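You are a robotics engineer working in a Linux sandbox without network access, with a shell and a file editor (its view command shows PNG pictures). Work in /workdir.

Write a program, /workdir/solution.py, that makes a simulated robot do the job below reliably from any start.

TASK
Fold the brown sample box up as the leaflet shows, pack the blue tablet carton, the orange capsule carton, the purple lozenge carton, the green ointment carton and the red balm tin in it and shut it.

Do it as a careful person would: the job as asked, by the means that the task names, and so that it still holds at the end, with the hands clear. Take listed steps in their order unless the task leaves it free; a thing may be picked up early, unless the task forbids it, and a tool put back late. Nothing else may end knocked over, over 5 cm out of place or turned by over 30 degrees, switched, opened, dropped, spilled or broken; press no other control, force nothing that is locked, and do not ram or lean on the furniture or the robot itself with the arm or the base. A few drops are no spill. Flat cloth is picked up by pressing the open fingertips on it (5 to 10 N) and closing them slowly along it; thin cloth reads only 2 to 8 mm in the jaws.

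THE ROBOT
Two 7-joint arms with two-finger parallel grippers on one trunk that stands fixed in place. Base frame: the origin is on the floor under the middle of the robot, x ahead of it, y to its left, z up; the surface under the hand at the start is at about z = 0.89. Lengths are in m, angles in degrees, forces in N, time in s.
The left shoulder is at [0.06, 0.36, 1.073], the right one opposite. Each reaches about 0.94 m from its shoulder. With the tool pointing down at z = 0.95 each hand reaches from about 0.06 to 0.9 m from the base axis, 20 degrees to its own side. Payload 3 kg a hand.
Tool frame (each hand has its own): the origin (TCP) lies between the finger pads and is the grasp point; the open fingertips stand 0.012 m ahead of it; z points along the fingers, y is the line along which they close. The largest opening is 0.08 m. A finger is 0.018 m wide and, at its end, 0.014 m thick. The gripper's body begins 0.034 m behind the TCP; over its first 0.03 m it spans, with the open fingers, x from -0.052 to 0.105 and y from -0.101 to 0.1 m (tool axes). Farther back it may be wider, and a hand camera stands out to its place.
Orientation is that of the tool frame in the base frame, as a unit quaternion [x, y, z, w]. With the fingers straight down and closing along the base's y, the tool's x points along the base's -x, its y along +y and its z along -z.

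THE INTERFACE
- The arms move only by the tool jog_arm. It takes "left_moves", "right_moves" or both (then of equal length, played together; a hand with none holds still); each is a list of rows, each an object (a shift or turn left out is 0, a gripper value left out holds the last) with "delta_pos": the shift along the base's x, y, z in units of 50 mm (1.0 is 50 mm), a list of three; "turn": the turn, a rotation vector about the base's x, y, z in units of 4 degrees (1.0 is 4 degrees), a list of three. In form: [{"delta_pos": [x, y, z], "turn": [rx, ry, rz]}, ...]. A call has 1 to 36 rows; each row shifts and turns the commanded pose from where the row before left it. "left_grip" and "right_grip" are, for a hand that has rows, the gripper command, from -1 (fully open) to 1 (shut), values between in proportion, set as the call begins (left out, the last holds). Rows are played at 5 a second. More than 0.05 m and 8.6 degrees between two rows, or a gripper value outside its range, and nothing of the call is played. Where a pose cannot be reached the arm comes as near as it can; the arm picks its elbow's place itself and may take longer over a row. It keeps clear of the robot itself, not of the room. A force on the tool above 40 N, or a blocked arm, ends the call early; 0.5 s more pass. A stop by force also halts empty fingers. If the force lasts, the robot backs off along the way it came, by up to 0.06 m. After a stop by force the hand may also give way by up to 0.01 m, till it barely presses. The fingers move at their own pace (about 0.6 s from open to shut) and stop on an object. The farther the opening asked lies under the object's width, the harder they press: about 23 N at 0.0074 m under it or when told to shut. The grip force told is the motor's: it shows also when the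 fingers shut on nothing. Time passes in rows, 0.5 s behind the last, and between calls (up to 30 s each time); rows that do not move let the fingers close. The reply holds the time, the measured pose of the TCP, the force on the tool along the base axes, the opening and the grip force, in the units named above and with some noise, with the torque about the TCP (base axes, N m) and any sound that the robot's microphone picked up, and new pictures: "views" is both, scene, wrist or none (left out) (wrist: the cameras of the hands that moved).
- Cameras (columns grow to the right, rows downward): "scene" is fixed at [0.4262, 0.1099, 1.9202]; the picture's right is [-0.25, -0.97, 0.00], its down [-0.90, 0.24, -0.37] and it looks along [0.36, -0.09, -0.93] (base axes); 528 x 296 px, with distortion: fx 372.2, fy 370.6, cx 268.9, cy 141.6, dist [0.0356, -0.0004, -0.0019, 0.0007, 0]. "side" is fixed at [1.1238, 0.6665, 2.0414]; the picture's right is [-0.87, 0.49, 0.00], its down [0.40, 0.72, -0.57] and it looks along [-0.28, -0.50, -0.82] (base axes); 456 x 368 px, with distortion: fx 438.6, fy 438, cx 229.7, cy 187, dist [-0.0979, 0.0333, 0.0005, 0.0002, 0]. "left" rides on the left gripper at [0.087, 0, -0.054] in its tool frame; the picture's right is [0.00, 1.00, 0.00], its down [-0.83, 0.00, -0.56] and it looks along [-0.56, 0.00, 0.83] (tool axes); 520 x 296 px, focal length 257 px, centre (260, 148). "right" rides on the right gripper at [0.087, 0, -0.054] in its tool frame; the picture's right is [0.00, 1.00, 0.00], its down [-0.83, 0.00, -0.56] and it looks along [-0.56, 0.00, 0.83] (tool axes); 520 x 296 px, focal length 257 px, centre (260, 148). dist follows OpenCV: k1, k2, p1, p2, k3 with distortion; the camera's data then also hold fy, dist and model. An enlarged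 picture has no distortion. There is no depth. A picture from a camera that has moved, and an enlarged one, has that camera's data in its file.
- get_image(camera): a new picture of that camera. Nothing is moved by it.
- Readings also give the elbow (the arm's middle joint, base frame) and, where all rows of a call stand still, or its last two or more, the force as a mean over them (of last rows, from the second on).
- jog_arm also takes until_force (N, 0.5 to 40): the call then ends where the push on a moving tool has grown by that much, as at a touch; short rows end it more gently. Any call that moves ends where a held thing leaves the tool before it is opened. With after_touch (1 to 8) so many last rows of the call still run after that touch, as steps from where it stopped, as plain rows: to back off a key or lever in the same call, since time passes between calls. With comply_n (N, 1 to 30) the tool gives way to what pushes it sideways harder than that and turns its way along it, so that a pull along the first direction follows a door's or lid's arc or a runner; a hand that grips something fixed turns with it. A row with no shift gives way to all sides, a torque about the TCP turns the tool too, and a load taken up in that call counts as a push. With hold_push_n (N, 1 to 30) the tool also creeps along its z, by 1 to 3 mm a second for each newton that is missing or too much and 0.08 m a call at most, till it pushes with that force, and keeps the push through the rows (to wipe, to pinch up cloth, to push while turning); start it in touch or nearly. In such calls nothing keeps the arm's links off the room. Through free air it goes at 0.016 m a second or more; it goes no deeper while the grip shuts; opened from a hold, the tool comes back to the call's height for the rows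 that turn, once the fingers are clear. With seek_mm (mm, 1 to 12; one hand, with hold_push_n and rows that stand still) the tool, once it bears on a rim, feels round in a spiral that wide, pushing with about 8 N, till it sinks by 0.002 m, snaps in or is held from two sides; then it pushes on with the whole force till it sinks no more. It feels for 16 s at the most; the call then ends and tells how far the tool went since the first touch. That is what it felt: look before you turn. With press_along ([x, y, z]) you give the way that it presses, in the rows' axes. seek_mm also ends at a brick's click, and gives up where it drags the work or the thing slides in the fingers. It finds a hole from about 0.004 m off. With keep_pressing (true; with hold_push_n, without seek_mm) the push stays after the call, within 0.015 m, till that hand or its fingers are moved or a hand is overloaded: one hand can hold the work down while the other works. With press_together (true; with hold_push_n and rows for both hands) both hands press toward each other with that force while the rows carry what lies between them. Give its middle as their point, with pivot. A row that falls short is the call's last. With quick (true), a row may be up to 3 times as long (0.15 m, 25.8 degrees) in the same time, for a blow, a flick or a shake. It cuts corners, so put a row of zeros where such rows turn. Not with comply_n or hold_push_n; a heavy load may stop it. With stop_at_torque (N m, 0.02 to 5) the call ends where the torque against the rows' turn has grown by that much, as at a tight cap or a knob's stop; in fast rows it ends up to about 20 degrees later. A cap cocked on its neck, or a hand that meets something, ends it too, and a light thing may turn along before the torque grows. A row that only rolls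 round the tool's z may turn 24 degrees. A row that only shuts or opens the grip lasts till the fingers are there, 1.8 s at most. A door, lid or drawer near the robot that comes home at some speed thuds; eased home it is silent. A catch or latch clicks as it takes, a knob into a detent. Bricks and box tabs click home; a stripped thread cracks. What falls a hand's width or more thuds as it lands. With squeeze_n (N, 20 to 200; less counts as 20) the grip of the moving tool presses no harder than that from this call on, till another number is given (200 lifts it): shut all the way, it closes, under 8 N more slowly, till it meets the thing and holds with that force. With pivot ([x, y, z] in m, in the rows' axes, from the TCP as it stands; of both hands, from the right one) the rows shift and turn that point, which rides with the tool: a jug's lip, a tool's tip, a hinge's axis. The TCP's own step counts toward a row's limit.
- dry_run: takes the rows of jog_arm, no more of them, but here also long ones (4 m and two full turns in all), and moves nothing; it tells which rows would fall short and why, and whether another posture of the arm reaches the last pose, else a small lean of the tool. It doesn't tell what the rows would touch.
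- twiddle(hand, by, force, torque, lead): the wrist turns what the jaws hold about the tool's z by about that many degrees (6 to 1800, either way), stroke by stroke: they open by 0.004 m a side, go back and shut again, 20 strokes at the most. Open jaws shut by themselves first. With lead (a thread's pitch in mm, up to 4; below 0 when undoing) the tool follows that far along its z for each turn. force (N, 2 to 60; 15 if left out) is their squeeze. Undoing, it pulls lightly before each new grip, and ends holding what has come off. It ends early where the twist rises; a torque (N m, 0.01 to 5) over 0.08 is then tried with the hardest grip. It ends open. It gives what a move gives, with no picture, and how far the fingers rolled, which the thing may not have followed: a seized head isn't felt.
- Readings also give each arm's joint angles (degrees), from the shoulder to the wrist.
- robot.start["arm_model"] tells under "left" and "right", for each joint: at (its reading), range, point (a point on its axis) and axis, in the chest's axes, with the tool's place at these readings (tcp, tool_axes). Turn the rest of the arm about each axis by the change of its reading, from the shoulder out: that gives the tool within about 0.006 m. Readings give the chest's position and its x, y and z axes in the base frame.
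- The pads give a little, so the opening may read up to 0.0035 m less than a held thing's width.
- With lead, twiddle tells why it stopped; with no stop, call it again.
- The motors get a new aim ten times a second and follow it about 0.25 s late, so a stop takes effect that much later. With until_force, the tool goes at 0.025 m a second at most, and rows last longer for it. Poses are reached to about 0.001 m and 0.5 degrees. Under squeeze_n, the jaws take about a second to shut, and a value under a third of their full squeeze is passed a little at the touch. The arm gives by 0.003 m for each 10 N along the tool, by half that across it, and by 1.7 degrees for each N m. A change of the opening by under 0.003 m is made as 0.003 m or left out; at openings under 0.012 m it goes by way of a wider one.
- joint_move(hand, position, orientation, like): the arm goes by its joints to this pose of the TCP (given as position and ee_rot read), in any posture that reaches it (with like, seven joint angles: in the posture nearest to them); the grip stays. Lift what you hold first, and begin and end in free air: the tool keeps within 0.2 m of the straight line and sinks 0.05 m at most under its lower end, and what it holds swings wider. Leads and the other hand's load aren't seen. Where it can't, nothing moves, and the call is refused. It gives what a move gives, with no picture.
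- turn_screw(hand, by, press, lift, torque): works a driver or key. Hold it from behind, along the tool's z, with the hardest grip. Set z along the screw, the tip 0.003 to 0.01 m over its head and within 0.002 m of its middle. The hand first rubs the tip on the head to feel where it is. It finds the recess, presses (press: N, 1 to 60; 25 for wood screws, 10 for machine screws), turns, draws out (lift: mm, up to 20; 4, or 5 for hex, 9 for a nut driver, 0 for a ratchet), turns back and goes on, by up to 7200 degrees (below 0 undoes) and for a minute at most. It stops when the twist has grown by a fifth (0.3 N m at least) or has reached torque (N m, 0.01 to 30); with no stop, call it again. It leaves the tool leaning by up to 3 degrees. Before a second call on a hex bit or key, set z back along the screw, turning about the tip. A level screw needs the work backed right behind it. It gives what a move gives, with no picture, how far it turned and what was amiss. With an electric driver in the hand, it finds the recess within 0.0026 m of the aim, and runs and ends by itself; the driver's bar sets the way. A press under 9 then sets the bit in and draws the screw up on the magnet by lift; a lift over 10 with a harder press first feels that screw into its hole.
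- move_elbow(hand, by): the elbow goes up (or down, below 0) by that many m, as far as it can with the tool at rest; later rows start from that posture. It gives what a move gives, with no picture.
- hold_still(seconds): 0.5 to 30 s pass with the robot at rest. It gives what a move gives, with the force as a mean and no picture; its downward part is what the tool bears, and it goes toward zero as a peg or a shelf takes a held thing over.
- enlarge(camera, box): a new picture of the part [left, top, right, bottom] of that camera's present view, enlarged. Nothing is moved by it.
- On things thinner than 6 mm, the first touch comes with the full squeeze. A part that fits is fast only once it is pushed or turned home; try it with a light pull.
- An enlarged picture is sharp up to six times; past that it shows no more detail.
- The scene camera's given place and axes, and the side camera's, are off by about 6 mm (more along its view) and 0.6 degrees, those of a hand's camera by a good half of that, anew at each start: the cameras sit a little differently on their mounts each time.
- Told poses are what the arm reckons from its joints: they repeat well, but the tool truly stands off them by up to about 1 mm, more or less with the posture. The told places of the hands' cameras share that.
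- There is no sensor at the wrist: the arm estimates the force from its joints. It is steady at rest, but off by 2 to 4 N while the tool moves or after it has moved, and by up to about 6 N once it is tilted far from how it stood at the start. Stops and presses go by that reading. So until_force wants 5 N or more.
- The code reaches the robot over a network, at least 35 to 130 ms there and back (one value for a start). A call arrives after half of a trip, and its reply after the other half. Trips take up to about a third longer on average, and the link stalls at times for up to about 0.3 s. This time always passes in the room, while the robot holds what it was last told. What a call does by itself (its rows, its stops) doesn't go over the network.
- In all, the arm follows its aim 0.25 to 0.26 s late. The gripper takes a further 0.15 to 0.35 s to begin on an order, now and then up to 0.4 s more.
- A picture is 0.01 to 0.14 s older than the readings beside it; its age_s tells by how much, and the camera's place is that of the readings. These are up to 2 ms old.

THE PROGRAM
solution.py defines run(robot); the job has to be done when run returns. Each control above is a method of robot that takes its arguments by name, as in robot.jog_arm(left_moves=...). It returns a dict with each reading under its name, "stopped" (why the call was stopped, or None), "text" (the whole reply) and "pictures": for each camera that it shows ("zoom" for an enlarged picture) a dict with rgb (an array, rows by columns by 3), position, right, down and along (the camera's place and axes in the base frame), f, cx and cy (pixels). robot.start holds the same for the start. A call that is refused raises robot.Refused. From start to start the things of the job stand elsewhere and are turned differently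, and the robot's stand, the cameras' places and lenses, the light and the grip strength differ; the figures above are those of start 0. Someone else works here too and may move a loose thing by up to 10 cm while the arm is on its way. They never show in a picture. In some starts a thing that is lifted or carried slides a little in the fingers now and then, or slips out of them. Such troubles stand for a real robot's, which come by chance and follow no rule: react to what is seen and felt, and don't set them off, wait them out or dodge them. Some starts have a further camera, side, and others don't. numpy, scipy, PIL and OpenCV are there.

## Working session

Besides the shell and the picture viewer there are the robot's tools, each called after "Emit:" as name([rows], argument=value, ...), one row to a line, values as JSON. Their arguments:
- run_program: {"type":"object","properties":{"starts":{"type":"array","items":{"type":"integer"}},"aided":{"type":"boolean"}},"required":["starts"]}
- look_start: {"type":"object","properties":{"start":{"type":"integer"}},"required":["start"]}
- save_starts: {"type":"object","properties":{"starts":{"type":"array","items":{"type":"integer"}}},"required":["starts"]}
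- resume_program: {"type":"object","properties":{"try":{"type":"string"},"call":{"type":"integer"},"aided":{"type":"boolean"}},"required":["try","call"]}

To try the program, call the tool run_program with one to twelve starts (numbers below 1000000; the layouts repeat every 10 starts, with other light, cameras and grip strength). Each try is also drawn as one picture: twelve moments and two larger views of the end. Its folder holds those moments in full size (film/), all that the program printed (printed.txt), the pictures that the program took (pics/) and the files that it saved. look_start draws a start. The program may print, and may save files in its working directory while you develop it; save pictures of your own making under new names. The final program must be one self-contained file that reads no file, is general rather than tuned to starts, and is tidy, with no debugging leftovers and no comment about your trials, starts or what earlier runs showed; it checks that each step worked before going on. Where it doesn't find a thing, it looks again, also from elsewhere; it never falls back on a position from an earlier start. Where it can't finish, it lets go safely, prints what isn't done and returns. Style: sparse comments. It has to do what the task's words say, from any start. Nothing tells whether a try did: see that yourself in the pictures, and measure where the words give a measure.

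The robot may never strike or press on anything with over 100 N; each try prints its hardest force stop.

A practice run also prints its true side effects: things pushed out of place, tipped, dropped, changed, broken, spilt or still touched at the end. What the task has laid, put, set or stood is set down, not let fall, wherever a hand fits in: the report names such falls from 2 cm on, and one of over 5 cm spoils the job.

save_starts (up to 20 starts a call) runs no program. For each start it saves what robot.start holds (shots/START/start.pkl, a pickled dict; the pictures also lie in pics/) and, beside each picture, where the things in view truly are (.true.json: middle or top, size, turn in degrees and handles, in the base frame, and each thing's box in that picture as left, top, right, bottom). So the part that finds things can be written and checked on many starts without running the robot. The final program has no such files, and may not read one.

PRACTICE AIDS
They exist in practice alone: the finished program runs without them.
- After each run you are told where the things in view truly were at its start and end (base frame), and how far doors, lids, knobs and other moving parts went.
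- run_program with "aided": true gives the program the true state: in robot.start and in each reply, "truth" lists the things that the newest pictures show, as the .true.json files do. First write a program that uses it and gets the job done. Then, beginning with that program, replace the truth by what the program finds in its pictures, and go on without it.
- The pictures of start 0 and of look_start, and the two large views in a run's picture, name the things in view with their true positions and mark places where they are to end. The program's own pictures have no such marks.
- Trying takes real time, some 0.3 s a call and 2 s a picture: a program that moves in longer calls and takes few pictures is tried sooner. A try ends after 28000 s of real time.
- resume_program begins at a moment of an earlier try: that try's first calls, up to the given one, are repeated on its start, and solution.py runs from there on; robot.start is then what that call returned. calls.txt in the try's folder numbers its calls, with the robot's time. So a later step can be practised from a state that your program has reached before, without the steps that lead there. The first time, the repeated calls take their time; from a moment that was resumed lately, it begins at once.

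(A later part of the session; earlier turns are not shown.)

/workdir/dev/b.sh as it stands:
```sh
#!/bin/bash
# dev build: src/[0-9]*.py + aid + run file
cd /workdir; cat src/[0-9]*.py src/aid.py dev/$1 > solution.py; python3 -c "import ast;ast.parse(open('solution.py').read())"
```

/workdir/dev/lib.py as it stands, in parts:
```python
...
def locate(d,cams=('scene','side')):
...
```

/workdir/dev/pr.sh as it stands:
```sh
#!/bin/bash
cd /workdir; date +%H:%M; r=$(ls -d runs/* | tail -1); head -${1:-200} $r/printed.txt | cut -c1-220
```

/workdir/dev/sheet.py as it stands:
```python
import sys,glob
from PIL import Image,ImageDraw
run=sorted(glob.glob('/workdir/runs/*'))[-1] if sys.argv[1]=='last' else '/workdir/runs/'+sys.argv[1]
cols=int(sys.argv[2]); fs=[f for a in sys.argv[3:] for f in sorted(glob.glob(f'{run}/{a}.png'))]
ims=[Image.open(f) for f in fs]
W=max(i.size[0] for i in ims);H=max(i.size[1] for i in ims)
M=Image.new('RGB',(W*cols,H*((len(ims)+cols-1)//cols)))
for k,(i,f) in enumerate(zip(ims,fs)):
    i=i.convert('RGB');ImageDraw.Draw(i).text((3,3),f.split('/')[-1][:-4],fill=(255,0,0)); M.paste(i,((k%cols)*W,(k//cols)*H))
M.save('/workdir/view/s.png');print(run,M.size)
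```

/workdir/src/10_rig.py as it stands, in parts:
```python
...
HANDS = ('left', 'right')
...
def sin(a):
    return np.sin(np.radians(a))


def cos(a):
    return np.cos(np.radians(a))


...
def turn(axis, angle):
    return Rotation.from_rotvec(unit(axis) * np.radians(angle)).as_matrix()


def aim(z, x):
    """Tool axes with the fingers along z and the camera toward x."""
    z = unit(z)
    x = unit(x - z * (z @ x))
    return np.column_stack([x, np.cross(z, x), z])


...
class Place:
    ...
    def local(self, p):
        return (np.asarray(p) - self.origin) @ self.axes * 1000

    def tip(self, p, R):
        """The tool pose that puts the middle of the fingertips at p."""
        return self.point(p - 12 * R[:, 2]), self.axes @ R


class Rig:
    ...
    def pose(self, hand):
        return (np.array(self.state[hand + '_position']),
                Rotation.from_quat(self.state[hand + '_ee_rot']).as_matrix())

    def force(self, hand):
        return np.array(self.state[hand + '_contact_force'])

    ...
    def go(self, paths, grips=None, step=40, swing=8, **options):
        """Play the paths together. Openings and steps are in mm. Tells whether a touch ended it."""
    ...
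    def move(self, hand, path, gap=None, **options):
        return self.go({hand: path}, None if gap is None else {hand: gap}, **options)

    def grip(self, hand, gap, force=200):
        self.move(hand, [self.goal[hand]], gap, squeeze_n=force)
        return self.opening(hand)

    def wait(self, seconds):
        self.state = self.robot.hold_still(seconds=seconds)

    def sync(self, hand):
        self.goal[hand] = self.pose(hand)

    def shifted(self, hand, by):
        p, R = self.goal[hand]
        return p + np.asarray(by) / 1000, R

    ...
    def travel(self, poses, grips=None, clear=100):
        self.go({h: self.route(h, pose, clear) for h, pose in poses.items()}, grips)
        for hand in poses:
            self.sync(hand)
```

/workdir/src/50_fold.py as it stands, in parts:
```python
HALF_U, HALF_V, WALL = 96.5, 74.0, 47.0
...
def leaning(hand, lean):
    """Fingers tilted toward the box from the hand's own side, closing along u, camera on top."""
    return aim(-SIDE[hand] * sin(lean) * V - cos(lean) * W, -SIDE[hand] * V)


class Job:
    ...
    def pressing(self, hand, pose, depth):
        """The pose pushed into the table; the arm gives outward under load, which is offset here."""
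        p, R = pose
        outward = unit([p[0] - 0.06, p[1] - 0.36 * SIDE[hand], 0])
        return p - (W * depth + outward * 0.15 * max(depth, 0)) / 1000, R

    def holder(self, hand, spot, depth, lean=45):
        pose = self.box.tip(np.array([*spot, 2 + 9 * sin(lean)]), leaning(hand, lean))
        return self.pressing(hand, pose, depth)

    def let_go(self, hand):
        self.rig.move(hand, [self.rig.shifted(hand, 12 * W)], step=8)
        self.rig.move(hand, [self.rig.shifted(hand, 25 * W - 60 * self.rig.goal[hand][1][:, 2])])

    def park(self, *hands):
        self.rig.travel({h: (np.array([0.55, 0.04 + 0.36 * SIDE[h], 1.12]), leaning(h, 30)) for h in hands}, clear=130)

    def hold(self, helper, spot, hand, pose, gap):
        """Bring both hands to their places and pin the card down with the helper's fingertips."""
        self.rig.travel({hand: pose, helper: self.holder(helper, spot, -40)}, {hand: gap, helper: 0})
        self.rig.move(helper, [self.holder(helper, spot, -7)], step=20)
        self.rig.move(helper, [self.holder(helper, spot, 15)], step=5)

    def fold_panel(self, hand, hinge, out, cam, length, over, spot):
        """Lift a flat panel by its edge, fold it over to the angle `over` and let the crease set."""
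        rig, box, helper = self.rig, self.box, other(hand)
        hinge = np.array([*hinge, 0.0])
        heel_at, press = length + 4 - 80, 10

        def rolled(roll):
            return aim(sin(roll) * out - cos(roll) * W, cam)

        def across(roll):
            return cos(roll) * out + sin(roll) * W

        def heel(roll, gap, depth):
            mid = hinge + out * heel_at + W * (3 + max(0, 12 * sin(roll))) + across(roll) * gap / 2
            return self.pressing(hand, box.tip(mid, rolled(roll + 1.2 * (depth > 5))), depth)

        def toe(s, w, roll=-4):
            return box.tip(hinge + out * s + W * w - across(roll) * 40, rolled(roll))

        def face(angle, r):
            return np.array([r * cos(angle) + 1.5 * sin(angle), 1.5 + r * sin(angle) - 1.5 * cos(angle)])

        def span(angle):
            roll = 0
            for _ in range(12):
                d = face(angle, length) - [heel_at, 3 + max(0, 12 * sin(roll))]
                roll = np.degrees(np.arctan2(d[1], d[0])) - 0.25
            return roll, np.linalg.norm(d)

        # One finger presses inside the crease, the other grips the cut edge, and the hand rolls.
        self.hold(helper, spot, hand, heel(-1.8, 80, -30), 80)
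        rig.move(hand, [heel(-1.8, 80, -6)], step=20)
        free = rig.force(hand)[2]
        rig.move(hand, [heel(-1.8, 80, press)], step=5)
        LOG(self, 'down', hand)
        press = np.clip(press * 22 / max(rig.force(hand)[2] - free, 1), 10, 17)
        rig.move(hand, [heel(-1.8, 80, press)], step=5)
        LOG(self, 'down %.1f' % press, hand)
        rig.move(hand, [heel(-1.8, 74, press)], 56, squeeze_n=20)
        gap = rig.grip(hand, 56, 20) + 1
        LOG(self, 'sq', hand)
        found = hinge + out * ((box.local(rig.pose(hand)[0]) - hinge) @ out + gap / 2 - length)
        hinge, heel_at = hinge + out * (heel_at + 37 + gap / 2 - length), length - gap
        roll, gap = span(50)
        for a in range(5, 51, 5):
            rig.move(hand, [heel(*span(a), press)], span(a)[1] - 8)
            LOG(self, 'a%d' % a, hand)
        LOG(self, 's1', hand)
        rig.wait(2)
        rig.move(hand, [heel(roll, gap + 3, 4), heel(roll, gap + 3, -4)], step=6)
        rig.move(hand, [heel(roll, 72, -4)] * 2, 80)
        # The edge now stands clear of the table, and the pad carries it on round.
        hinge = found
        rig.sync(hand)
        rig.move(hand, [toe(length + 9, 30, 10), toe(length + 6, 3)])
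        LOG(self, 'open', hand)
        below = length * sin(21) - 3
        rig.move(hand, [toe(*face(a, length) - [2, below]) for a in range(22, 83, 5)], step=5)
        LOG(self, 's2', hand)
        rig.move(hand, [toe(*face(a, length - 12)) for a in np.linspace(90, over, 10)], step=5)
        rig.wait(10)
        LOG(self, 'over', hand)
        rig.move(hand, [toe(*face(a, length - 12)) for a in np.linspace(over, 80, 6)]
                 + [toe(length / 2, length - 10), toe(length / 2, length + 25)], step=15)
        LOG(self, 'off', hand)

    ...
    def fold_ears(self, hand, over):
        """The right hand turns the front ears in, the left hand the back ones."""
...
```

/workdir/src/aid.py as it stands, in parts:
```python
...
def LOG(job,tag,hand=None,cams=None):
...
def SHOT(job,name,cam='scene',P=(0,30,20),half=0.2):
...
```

```bash
cd /workdir; python3 - <<'EOF'
s=open('src/50_fold.py').read()
a=s.index("        # One finger presses inside"); b=s.index("        rig.wait(10)\n        LOG(self, 'over'")
s=s[:a]+'''        # One finger presses inside the crease, the other grips the cut edge, and the hand rolls.
        self.hold(helper, spot, hand, heel(-1.8, 80, -30), 80)
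        rig.move(hand, [heel(-1.8, 80, -6)], step=20)
        free = rig.force(hand)[2]
        rig.move(hand, [heel(-1.8, 80, press)], step=5)
        press = np.clip(press * 21 / max(rig.force(hand)[2] - free, 1), 10, 16)
        rig.move(hand, [heel(-1.8, 80, press)], step=5)
        rig.move(hand, [heel(-1.8, 74, press)], 62, squeeze_n=20)
        gap = rig.grip(hand, 62, 20) + 1
        LOG(self, 'sq', hand)
        found = hinge + out * ((box.local(rig.pose(hand)[0]) - hinge) @ out + gap / 2 - length)
        print('found', found - hinge)
        hinge, heel_at = hinge + out * (heel_at + 37 + gap / 2 - length), length - gap
        roll, gap = span(25)
        rig.move(hand, [heel(*span(a), press) for a in range(5, 26, 5)], gap - 7)
        LOG(self, 's1', hand)
        rig.move(hand, [heel(roll, gap, 4), heel(roll, gap, -4)], step=6)
        rig.move(hand, [heel(roll, 76, -4)] * 2, 80)
        # The edge now stands clear of the table, and the pad carries it on round.
        hinge = found
        rig.sync(hand)
        for start, below, stop in ((8, 5, 38), (17, 11, 82)):
            rig.move(hand, [toe(length + 7, 14), toe(length + 6, face(start, length)[1] - below)], step=12)
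            LOG(self, 'open', hand)
            rig.move(hand, [toe(*face(a, length) - [3, below]) for a in np.arange(start, stop + 1, 5)], step=5)
            LOG(self, 's2', hand)
        rig.move(hand, [toe(*face(a, length - 12)) for a in np.linspace(90, over, 10)], step=5)
'''+s[b:]
s=s.replace("roll + 1.2 * (depth > 5)","roll + 0.5 * (depth > 5)").replace("def toe(s, w, roll=-4)","def toe(s, w, roll=-3)")
open('src/50_fold.py','w').write(s)
EOF
cat > dev/r2.py <<'EOF'
def run(robot):
    j=Job(robot); j.locate(); rig=j.rig
    j.fold_panel('left', (HALF_U, -10), U, V, WALL, 148, (0, -152)); j.let_go('right'); j.locate()
    j.fold_ears('left',144); j.locate()
    j.fold_ears('right',144); j.park(*HANDS); j.locate()
    SHOT(j,'a'); SHOT(j,'b','side')
EOF
dev/b.sh r2.py
```

```text
(no output)
```

Emit:
resume_program(try="021_start4", call=42, aided=true)

```text
start 4: the program crashed; ended at 121 s after 40 calls; force stops 1, the hardest at 40 N; side effects: sb box inner is still touched; picture: runs/023_start4/film.png
truly, at the start (base frame, m): brown sample box middle [0.714, -0.027, 0.891], turned 11.0 degrees; blue tablet carton middle [0.614, -0.345, 0.903], turned -86.0 degrees; brown sample box inside top [0.714, -0.025, 0.893], turned 11.0 degrees; orange capsule carton middle [0.689, -0.34, 0.903], turned -86.0 degrees; purple lozenge carton middle [0.937, 0.291, 0.903], turned -156.0 degrees; green ointment carton middle [0.971, 0.213, 0.904], turned -156.0 degrees; red balm tin middle [0.764, -0.335, 0.903], turned -86.0 degrees; brown sample box left lid wing middle [0.57, 0.143, 0.891], turned to 0.0 degrees (shut 90.0, open 0.0); steel sample tray middle [0.689, -0.34, 0.896], turned -86.0 degrees; brown sample box left back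 ear middle [0.578, 0.047, 0.891], turned to 0.0 degrees (shut 90.0, open 0.0); brown sample box left front ear middle [0.614, -0.147, 0.891], turned to -0.0 degrees (shut 90.0, open 0.0); brown sample box lid middle [0.679, 0.16, 0.891], turned to -0.0 degrees (shut 90.0, open 0.0); brown sample box lid flap middle [0.662, 0.247, 0.891], turned to 0.0 degrees (shut 90.0, open 0.0); brown sample box inner wall middle [0.742, -0.175, 0.891], turned to -0.0 degrees (shut 90.0, open 0.0); brown sample box wall top middle [0.737, -0.149, 0.891], turned to -0.0 degrees (shut 90.0, open 0.0); brown sample box back wall middle [0.696, 0.07, 0.891], turned to -0.0 degrees (shut 90.0, open 0.0)
truly, at the end (base frame, m): brown sample box middle [0.617, 0.038, 0.892], turned 1.0 degrees; brown sample box inside top [0.617, 0.04, 0.893], turned 1.0 degrees; orange capsule carton middle [0.689, -0.34, 0.903], turned -86.0 degrees; purple lozenge carton middle [0.937, 0.291, 0.903], turned -156.0 degrees; green ointment carton middle [0.971, 0.213, 0.904], turned -156.0 degrees; red balm tin middle [0.764, -0.335, 0.903], turned -86.0 degrees; brown sample box left back ear middle [0.517, 0.134, 0.915], turned to -0.4 degrees (shut 90.0, open 0.0); brown sample box inner wall middle [0.62, -0.113, 0.891], turned to 0.1 degrees (shut 90.0, open 0.0); brown sample box wall top middle [0.619, -0.087, 0.891], turned to -0.1 degrees (shut 90.0, open 0.0); brown sample box front wall middle [0.619, -0.06, 0.892], turned to 0.0 degrees (shut 90.0, open 0.0); brown sample box left lid wing middle [0.505, 0.23, 0.892], turned to 0.2 degrees (shut 90.0, open 0.0); brown sample box back wall middle [0.616, 0.136, 0.891], turned to 0.0 degrees (shut 90.0, open 0.0); brown sample box left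 side middle [0.518, 0.037, 0.915], turned to 83.6 degrees (shut 90.0, open 0.0); brown sample box left front ear middle [0.519, -0.063, 0.915], turned to -0.5 degrees (shut 90.0, open 0.0); brown sample box right front ear middle [0.719, -0.06, 0.915], turned to -0.9 degrees (shut 90.0, open 0.0); brown sample box lid middle [0.615, 0.228, 0.891], turned to -0.0 degrees (shut 90.0, open 0.0)
truly, parts that move: brown sample box left lid wing turns from 90 (shut) to 0 (open) degrees: 0 at the start, 0 to 0.3 on the way, 0.2 at the end; brown sample box left back ear turns from 90 (shut) to 0 (open) degrees: 0 at the start, -0.4 to 0 on the way, -0.4 at the end; brown sample box left front ear turns from 90 (shut) to 0 (open) degrees: -0 at the start, -0.5 to -0 on the way, -0.5 at the end; brown sample box lid turns from 90 (shut) to 0 (open) degrees: -0 at the start, -0 to -0 on the way, -0 at the end; brown sample box lid flap turns from 90 (shut) to 0 (open) degrees: 0 at the start, 0 to 0.1 on the way, 0.1 at the end; brown sample box inner wall turns from 90 (shut) to 0 (open) degrees: -0 at the start, -0 to 1 on the way, 0.1 at the end; brown sample box wall top turns from 90 (shut) to 0 (open) degrees: -0 at the start, -0.4 to 0.8 on the way, -0.1 at the end; brown sample box back wall turns from 90 (shut) to 0 (open) degrees: -0 at the start, -0.9 to 0.1 on the way, 0 at the end
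BOX [0.6202 0.039 ] 0.1 tilt 0 Ns=83.7
  sq t=82 | L [105  -9   2] e[ 3  0 14] F[10 -2 19] o74.2 g18 | R [  -1 -153    9] e[ 1  0 16] F[-4 -1 36] o0.0 g34 | Ns=83.6 
found [-0.1343  0.      0.    ]
  s1 t=84 | L [104  -9  12] e[ 3  0 13] F[10 -1 14] o71.8 g15 | R [  -1 -153    9] e[ 1  0 16] F[-4 -1 35] o0.0 g34 | Ns=83.6 Fs=23.9 
  open t=88 | L [109 -10   4] e[0 0 1] F[-1  0  0] o79.9 g0 | R [  -1 -153    9] e[ 1  0 16] F[-5 -1 36] o0.0 g35 | Ns=83.6 Fs=6.1 
  s2 t=91 | L [94 -9 27] e[2 1 0] F[ 5  1 -2] o79.9 g0 | R [  -1 -153    9] e[ 1  0 16] F[-4 -1 37] o0.0 g34 | Ns=83.6 Fs=33.9 front=-1.1 
  open t=92 | L [110 -10   5] e[0 0 0] F[0 0 1] o79.9 g0 | R [  -1 -153    9] e[ 1  0 16] F[-3  0 35] o0.0 g35 | Ns=83.6 Fs=12.8 
  s2 t=96 | L [ 63 -10  40] e[1 0 1] F[ 4 -1  1] o79.9 g1 | R [  -1 -153    9] e[ 1  0 16] F[-2 -1 35] o0.0 g34 | Ns=83.6 Fs=80.6 
  over t=109 | L [ 30 -10  27] e[2 0 4] F[3 1 6] o79.9 g0 | R [  -1 -153    9] e[ 1  0 16] F[-3 -1 36] o0.0 g35 | Ns=83.6 Fs=137.8 FFe=-4.7 FBe=-4.9 
  off t=112 | L [ 81 -10  75] e[1 0 1] F[-1  0 -1] o79.9 g0 | R [  -1 -153    9] e[ 1  0 16] F[-2 -1 35] o0.0 g35 | Ns=83.6 Fs=81.7 
BOX [0.6172 0.0383] 0.8 tilt 0 Ns=83.6 Fs=81.7
Traceback (most recent call last):
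  File "solution.py", line 350, in run
    j.fold_ears('left',144); j.locate()
    ~~~~~~~~~~~^^^^^^^^^^^^
  File "solution.py", line 290, in fold_ears
    rig.travel({hand: swung(side, 0)}, {hand: 44}, clear=80)
    ~~~~~~~~~~^^^^^^^^^^^^^^^^^^^^^^^^^^^^^^^^^^^^^^^^^^^^^^
  File "solution.py", line 160, in travel
    self.go({h: self.route(h, pose, clear) for h, pose in poses.items()}, grips)
    ~~~~~~~^^^^^^^^^^^^^^^^^^^^^^^^^^^^^^^^^^^^^^^^^^^^^^^^^^^^^^^^^^^^^^^^^^^^^
  File "solution.py", line 112, in go
    raise Trouble(stopped)
<run_path>.Trouble: stopped in row 4 (right hand): the force on the tool passed its limit at 40 N (the readings are from after the stop); the commanded pose is now the measured one
```

```bash
cd /workdir; dev/pr.sh 12
```

```text
06:36
BOX [0.6202 0.039 ] 0.1 tilt 0 Ns=83.7
  sq t=82 | L [105  -9   2] e[ 3  0 14] F[10 -2 19] o74.2 g18 | R [  -1 -153    9] e[ 1  0 16] F[-4 -1 36] o0.0 g34 | Ns=83.6 
found [-0.1343  0.      0.    ]
  s1 t=84 | L [104  -9  12] e[ 3  0 13] F[10 -1 14] o71.8 g15 | R [  -1 -153    9] e[ 1  0 16] F[-4 -1 35] o0.0 g34 | Ns=83.6 Fs=23.9 
  open t=88 | L [109 -10   4] e[0 0 1] F[-1  0  0] o79.9 g0 | R [  -1 -153    9] e[ 1  0 16] F[-5 -1 36] o0.0 g35 | Ns=83.6 Fs=6.1 
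  s2 t=91 | L [94 -9 27] e[2 1 0] F[ 5  1 -2] o79.9 g0 | R [  -1 -153    9] e[ 1  0 16] F[-4 -1 37] o0.0 g34 | Ns=83.6 Fs=33.9 front=-1.1 
  open t=92 | L [110 -10   5] e[0 0 0] F[0 0 1] o79.9 g0 | R [  -1 -153    9] e[ 1  0 16] F[-3  0 35] o0.0 g35 | Ns=83.6 Fs=12.8 
  s2 t=96 | L [ 63 -10  40] e[1 0 1] F[ 4 -1  1] o79.9 g1 | R [  -1 -153    9] e[ 1  0 16] F[-2 -1 35] o0.0 g34 | Ns=83.6 Fs=80.6 
  over t=109 | L [ 30 -10  27] e[2 0 4] F[3 1 6] o79.9 g0 | R [  -1 -153    9] e[ 1  0 16] F[-3 -1 36] o0.0 g35 | Ns=83.6 Fs=137.8 FFe=-4.7 FBe=-4.9 
  off t=112 | L [ 81 -10  75] e[1 0 1] F[-1  0 -1] o79.9 g0 | R [  -1 -153    9] e[ 1  0 16] F[-2 -1 35] o0.0 g35 | Ns=83.6 Fs=81.7 
BOX [0.6172 0.0383] 0.8 tilt 0 Ns=83.6 Fs=81.7
Traceback (most recent call last):
```

```bash
cd /workdir; python3 - <<'EOF'
s=open('src/50_fold.py').read()
s=s.replace('''        self.rig.move(helper, [self.holder(helper, spot, -7)], step=20)
        self.rig.move(helper, [self.holder(helper, spot, 15)], step=5)
''','''        self.press(helper, lambda depth: self.holder(helper, spot, depth), 25)

    def press(self, hand, pose_at, force):
        """Press with about that force. Gives the depth that it took."""
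        rig = self.rig
        rig.move(hand, [pose_at(-6)], step=20)
        free = rig.force(hand)[2]
        rig.move(hand, [pose_at(9)], step=5)
        depth = np.clip(9 * force / max(rig.force(hand)[2] - free, 1), 9, 16)
        rig.move(hand, [pose_at(depth)], step=5)
        return depth
''')
a=s.index("        rig.move(hand, [heel(-1.8, 80, -6)], step=20)"); b=s.index("        rig.move(hand, [heel(-1.8, 74, press)]")
s=s[:a]+"        press = self.press(hand, lambda depth: heel(-1.8, 80, depth), 21)\n"+s[b:]
s=s.replace("        heel_at, press = length + 4 - 80, 10\n","        heel_at = length + 4 - 80\n")
s=s.replace("((8, 5, 38), (17, 11, 82))","((7, 4.2, 37), (15, 10, 82))")
open('src/50_fold.py','w').write(s)
EOF
cat > dev/r2.py <<'EOF'
def run(robot):
    j=Job(robot); j.locate(); rig=j.rig
    j.fold_ears('left',144); j.locate()
    j.fold_ears('right',144); j.park(*HANDS); j.locate()
    SHOT(j,'a'); SHOT(j,'b','side')
EOF
dev/b.sh r2.py; tail -16 runs/023_start4/calls.txt | tr '\n' ';'
```

```text
67 96.0 s get_image;68 98.6 s jog_arm;69 109.2 s hold_still;70 109.2 s get_image;71 112.1 s jog_arm;72 112.2 s get_image;73 113.2 s jog_arm;74 114.2 s jog_arm;75 114.2 s get_image;76 114.3 s get_image;77 114.5 s get_image;78 114.6 s get_image;79 116.8 s jog_arm;80 117.8 s jog_arm;81 119.3 s jog_arm;82 121.0 s jog_arm;
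```

Emit:
resume_program(try="023_start4", call=74, aided=true)

```text
start 4: the program ran to its end; ended at 238 s after 69 calls; force stops 0; side effects: none; picture: runs/024_start4/film.png
truly, at the start (base frame, m): brown sample box middle [0.714, -0.027, 0.891], turned 11.0 degrees; blue tablet carton middle [0.614, -0.345, 0.903], turned -86.0 degrees; brown sample box inside top [0.714, -0.025, 0.893], turned 11.0 degrees; orange capsule carton middle [0.689, -0.34, 0.903], turned -86.0 degrees; purple lozenge carton middle [0.937, 0.291, 0.903], turned -156.0 degrees; green ointment carton middle [0.971, 0.213, 0.904], turned -156.0 degrees; red balm tin middle [0.764, -0.335, 0.903], turned -86.0 degrees; brown sample box left lid wing middle [0.57, 0.143, 0.891], turned to 0.0 degrees (shut 90.0, open 0.0); steel sample tray middle [0.689, -0.34, 0.896], turned -86.0 degrees; brown sample box left back ear middle [0.578, 0.047, 0.891], turned to 0.0 degrees (shut 90.0, open 0.0); brown sample box left front ear middle [0.614, -0.147, 0.891], turned to -0.0 degrees (shut 90.0, open 0.0); brown sample box lid middle [0.679, 0.16, 0.891], turned to -0.0 degrees (shut 90.0, open 0.0); brown sample box lid flap middle [0.662, 0.247, 0.891], turned to 0.0 degrees (shut 90.0, open 0.0); brown sample box inner wall middle [0.742, -0.175, 0.891], turned to -0.0 degrees (shut 90.0, open 0.0); brown sample box wall top middle [0.737, -0.149, 0.891], turned to -0.0 degrees (shut 90.0, open 0.0); brown sample box back wall middle [0.696, 0.07, 0.891], turned to -0.0 degrees (shut 90.0, open 0.0)
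truly, at the end (base frame, m): brown sample box middle [0.617, 0.038, 0.892], turned 1.0 degrees; blue tablet carton middle [0.614, -0.345, 0.903], turned -86.0 degrees; brown sample box inside top [0.617, 0.039, 0.893], turned 1.0 degrees; orange capsule carton middle [0.689, -0.34, 0.903], turned -86.0 degrees; purple lozenge carton middle [0.937, 0.291, 0.903], turned -156.0 degrees; green ointment carton middle [0.971, 0.213, 0.904], turned -156.0 degrees; red balm tin middle [0.764, -0.335, 0.903], turned -86.0 degrees; brown sample box lid flap middle [0.613, 0.316, 0.892], turned to 0.2 degrees (shut 90.0, open 0.0); steel sample tray middle [0.689, -0.34, 0.896], turned -86.0 degrees; brown sample box left lid wing middle [0.504, 0.23, 0.892], turned to 0.3 degrees (shut 90.0, open 0.0); brown sample box lid middle [0.614, 0.228, 0.891], turned to 0.0 degrees (shut 90.0, open 0.0); brown sample box inner wall middle [0.619, -0.113, 0.892], turned to 0.2 degrees (shut 90.0, open 0.0); brown sample box right lid wing middle [0.724, 0.232, 0.892], turned to 0.2 degrees (shut 90.0, open 0.0); brown sample box wall top middle [0.618, -0.087, 0.892], turned to -0.2 degrees (shut 90.0, open 0.0); brown sample box left front ear middle [0.548, -0.036, 0.918], turned to 85.1 degrees (shut 90.0, open 0.0); brown sample box front wall middle [0.618, -0.06, 0.892], turned to 0.3 degrees (shut 90.0, open 0.0)
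truly, parts that move: brown sample box left lid wing turns from 90 (shut) to 0 (open) degrees: 0 at the start, 0 to 0.3 on the way, 0.3 at the end; brown sample box left back ear turns from 90 (shut) to 0 (open) degrees: 0 at the start, -0.4 to 142.6 on the way, 84.6 at the end; brown sample box left front ear turns from 90 (shut) to 0 (open) degrees: -0 at the start, -0.5 to 143.4 on the way, 85.1 at the end; brown sample box lid turns from 90 (shut) to 0 (open) degrees: -0 at the start, -0 to 0.2 on the way, 0 at the end; brown sample box lid flap turns from 90 (shut) to 0 (open) degrees: 0 at the start, 0 to 0.2 on the way, 0.2 at the end; brown sample box inner wall turns from 90 (shut) to 0 (open) degrees: -0 at the start, -0 to 1 on the way, 0.2 at the end; brown sample box wall top turns from 90 (shut) to 0 (open) degrees: -0 at the start, -0.4 to 0.8 on the way, -0.2 at the end; brown sample box back wall turns from 90 (shut) to 0 (open) degrees: -0 at the start, -0.9 to 0.1 on the way, -0.1 at the end
BOX [0.6172 0.0383] 0.8 tilt 0 Ns=83.6 Fs=81.7
  ear pinch t=123 | L [-97 111  22] e[0 0 0] F[-2  2  0] o2.7 g45 | R [   0 -152    9] e[ 1  1 12] F[-2 -2 28] o0.0 g34 | Ns=90.3 
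  ear over t=138 | L [-72  39  22] e[1 2 0] F[0 4 1] o2.5 g45 | R [   0 -152    9] e[ 1  1 12] F[-1 -3 27] o0.0 g35 | Ns=90.0 NBe=142.6 
[-0.5, 16.3, 31.3, 123.5, -12.1, 43.5, -193.7]
  ear off t=142 | L [-56  74  76] e[ 0  0 -1] F[-1  0  0] o19.5 g0 | R [   0 -152    9] e[ 1  1 12] F[-1 -3 28] o0.0 g35 | Ns=83.8 NBe=84.7 
  ear pinch t=148 | L [ 96 111  22] e[0 0 0] F[ 0 -1  2] o2.7 g45 | R [   0 -152    9] e[ 1  1 12] F[-1 -2 27] o0.0 g34 | Fs=90.2 
  ear over t=163 | L [73 38 22] e[0 0 0] F[-3  3  2] o2.5 g45 | R [   0 -152    9] e[ 1  1 12] F[-1 -2 28] o0.0 g34 | Fs=89.5 NBe=84.7 FBe=143.7 
[35.9, 34.5, -14.1, 92.3, 9.9, 54.6, 73.0]
  ear off t=168 | L [55 74 76] e[ 0  0 -1] F[0 0 0] o19.6 g0 | R [   0 -152    9] e[ 1  1 12] F[-1 -3 28] o0.0 g35 | Fs=81.9 NBe=84.7 FBe=85.5 
BOX [0.6171 0.038 ] 0.6 tilt 0 Fs=81.9 NBe=84.7 FBe=85.4
  ear pinch t=184 | R [ -97 -111   22] e[0 1 1] F[2 2 0] o2.5 g46 | L [  0 175   9] e[ 2  1 11] F[-3 -2 26] o0.0 g35 | Ns=89.6 
  ear over t=200 | R [-73 -38  23] e[ 0 -1  1] F[ 0 -3  1] o2.5 g45 | L [  0 175   9] e[ 2  1 11] F[-3 -2 26] o0.0 g34 | Ns=89.8 NFe=143.4 NBe=84.6 
[1.4, 24.7, 37.2, 114.1, -19.8, 47.7, -184.4]
  ear off t=205 | R [-55 -74  77] e[0 0 0] F[1 1 0] o19.6 g0 | L [  0 175   9] e[ 2  1 11] F[-3 -2 26] o0.0 g35 | Ns=84.1 NFe=85.1 
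  ear pinch t=211 | R [  97 -111   22] e[0 0 0] F[ 0 -1  2] o2.7 g45 | L [  0 175   9] e[ 2  1 11] F[-3 -3 26] o0.0 g34 | Fs=89.9 
  ear over t=226 | R [ 73 -38  22] e[0 0 0] F[-2  1  2] o2.7 g45 | L [  0 175   9] e[ 2  1 11] F[-2 -3 26] o0.0 g35 | Fs=89.5 FFe=143.7 FBe=85.4 
[38.7, 41.1, -11.9, 80.6, 9.2, 59.2, 78.5]
  ear off t=231 | R [ 56 -74  77] e[0 0 0] F[0 1 0] o19.6 g0 | L [  0 175   9] e[ 2  1 11] F[-2 -3 26] o0.0 g35 | Fs=82.2 FFe=84.9 
BOX [0.6171 0.038 ] 0.5 tilt 0 NFe=85.1
```

```bash
cd /workdir; dev/pr.sh 6; python3 dev/sheet.py last 2 a b
```

```text
06:44
BOX [0.6172 0.0383] 0.8 tilt 0 Ns=83.6 Fs=81.7
  ear pinch t=123 | L [-97 111  22] e[0 0 0] F[-2  2  0] o2.7 g45 | R [   0 -152    9] e[ 1  1 12] F[-2 -2 28] o0.0 g34 | Ns=90.3 
  ear over t=138 | L [-72  39  22] e[1 2 0] F[0 4 1] o2.5 g45 | R [   0 -152    9] e[ 1  1 12] F[-1 -3 27] o0.0 g35 | Ns=90.0 NBe=142.6 
[-0.5, 16.3, 31.3, 123.5, -12.1, 43.5, -193.7]
  ear off t=142 | L [-56  74  76] e[ 0  0 -1] F[-1  0  0] o19.5 g0 | R [   0 -152    9] e[ 1  1 12] F[-1 -3 28] o0.0 g35 | Ns=83.8 NBe=84.7 
  ear pinch t=148 | L [ 96 111  22] e[0 0 0] F[ 0 -1  2] o2.7 g45 | R [   0 -152    9] e[ 1  1 12] F[-1 -2 27] o0.0 g34 | Fs=90.2 
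/workdir/runs/024_start4 (1056, 373)
```

View /workdir/view/s.png

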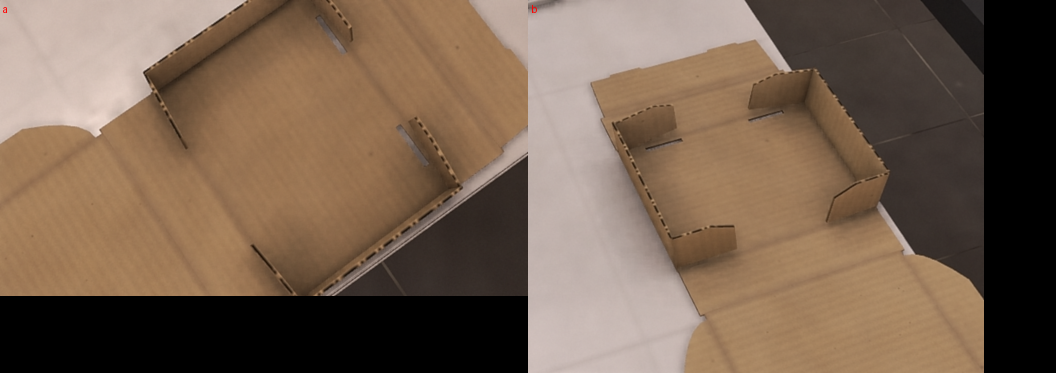

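```bash
cd /workdir; cat >> src/50_fold.py <<'EOF'

    def roll_front_wall(self, over=215):
        """Tip the box to get a finger under the front wall, and push that up and over the ears."""
        rig, box = self.rig, self.box
        held = aim(-sin(20) * V - cos(20) * W, V)

        def holding(pitch, depth=0):
            R = turn(U, -pitch)
            p = R @ np.array([-HALF_U, 10 - HALF_V, 27]) + HALF_V * V
            return self.pressing('left', box.tip(p, R @ held), depth)

        def pushing(angle, lean=50, off=0):
            wall = min(angle, 90)
            top = wall + 0.6 * (angle - wall)
            p = np.array([-77, -HALF_V, 1.5])
            for a, length in ((wall, WALL), (top, 7), (angle, 33)):
                p = p + length * (sin(a) * W - cos(a) * V)
            back = -sin(angle) * V - cos(angle) * W
            R = leaning('right', lean)
            return box.tip(p + back * (1.5 + off + 9 * abs(back @ R[:, 0])), R)

        under = box.tip(np.array([-77, -200, 9]), leaning('right', 50))
        rig.travel({'left': holding(0), 'right': under}, {'left': 36, 'right': 0}, clear=80)
        rig.grip('left', 0)
        LOG(self, 'pinch', 'left')
        rig.move('left', [holding(a) for a in (3, 6, 9)])
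        LOG(self, 'pitched', 'right')
        rig.move('right', [box.tip(np.array([-77, -164, 9]), leaning('right', 50))], step=10)
        SHOT(self, 'f0', 'right')
        rig.go({'left': [holding(a) for a in (6, 3, 0)], 'right': [pushing(a) for a in (13, 17, 22)]})
        rig.move('left', [holding(0, 8)], step=4)
        LOG(self, 'down', 'right')
        rig.move('right', [pushing(a) for a in range(25, 91, 5)])
        LOG(self, '90', 'right')
        SHOT(self, 'f1', 'side')
        for lo, hi in ((90, 135), (135, 180), (180, over)):
            rig.move('right', [pushing(a, 45) for a in np.linspace(lo, hi, 8)[1:]])
            LOG(self, str(hi), 'right', ['right', 'left'])
            SHOT(self, 'f%d' % hi, 'right')
        rig.wait(8)
        rig.move('right', [pushing(a, 45) for a in np.linspace(over, 110, 8)[1:]] + [pushing(110, 45, 40)])
        LOG(self, 'off', 'right', ['right', 'left'])
        rig.move('left', [holding(0)], step=4)
        rig.grip('left', 30)
        rig.move('left', [rig.shifted('left', 60 * W)], step=20)
EOF
cat > dev/r2.py <<'EOF'
def run(robot):
    j=Job(robot); j.locate(); rig=j.rig
    j.roll_front_wall(); j.park(*HANDS); j.locate()
    SHOT(j,'g'); SHOT(j,'h','side')
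EOF
dev/b.sh r2.py; tail -12 runs/024_start4/calls.txt | tr '\n' ';'
```

```text
132 230.9 s get_image;133 231.9 s jog_arm;134 232.9 s jog_arm;135 237.5 s jog_arm;136 237.6 s get_image;137 237.7 s get_image;138 237.8 s get_image;139 237.9 s get_image;140 238.0 s get_image;141 238.1 s enlarge;142 238.3 s get_image;143 238.4 s enlarge;
```

```bash
cd /workdir && ls && ls dev src && cat dev/b.sh dev/r1.py dev/r2.py
```

```text
dev
pics
runs
shots
solution.py
src
start0
view
dev:
b.sh
e1.py
e2.py
e3.py
e4.py
e5.py
e6.py
e7.py
e8.py
kin.py
lib.py
mk.sh
mont.py
pr.sh
r1.py
r2.py
sheet.py

src:
10_rig.py
50_fold.py
aid.py
#!/bin/bash
# dev build: src/[0-9]*.py + aid + run file
cd /workdir; cat src/[0-9]*.py src/aid.py dev/$1 > solution.py; python3 -c "import ast;ast.parse(open('solution.py').read())"
def run(robot):
    j=Job(robot); j.locate()
    j.fold_sides(); j.let_go('right'); j.locate()
    j.fold_ears('left',144); j.locate()
    j.fold_ears('right',144); j.park(*HANDS); j.locate()
    SHOT(j,'a'); SHOT(j,'b','side')
def run(robot):
    j=Job(robot); j.locate(); rig=j.rig
    j.roll_front_wall(); j.park(*HANDS); j.locate()
    SHOT(j,'g'); SHOT(j,'h','side')
```

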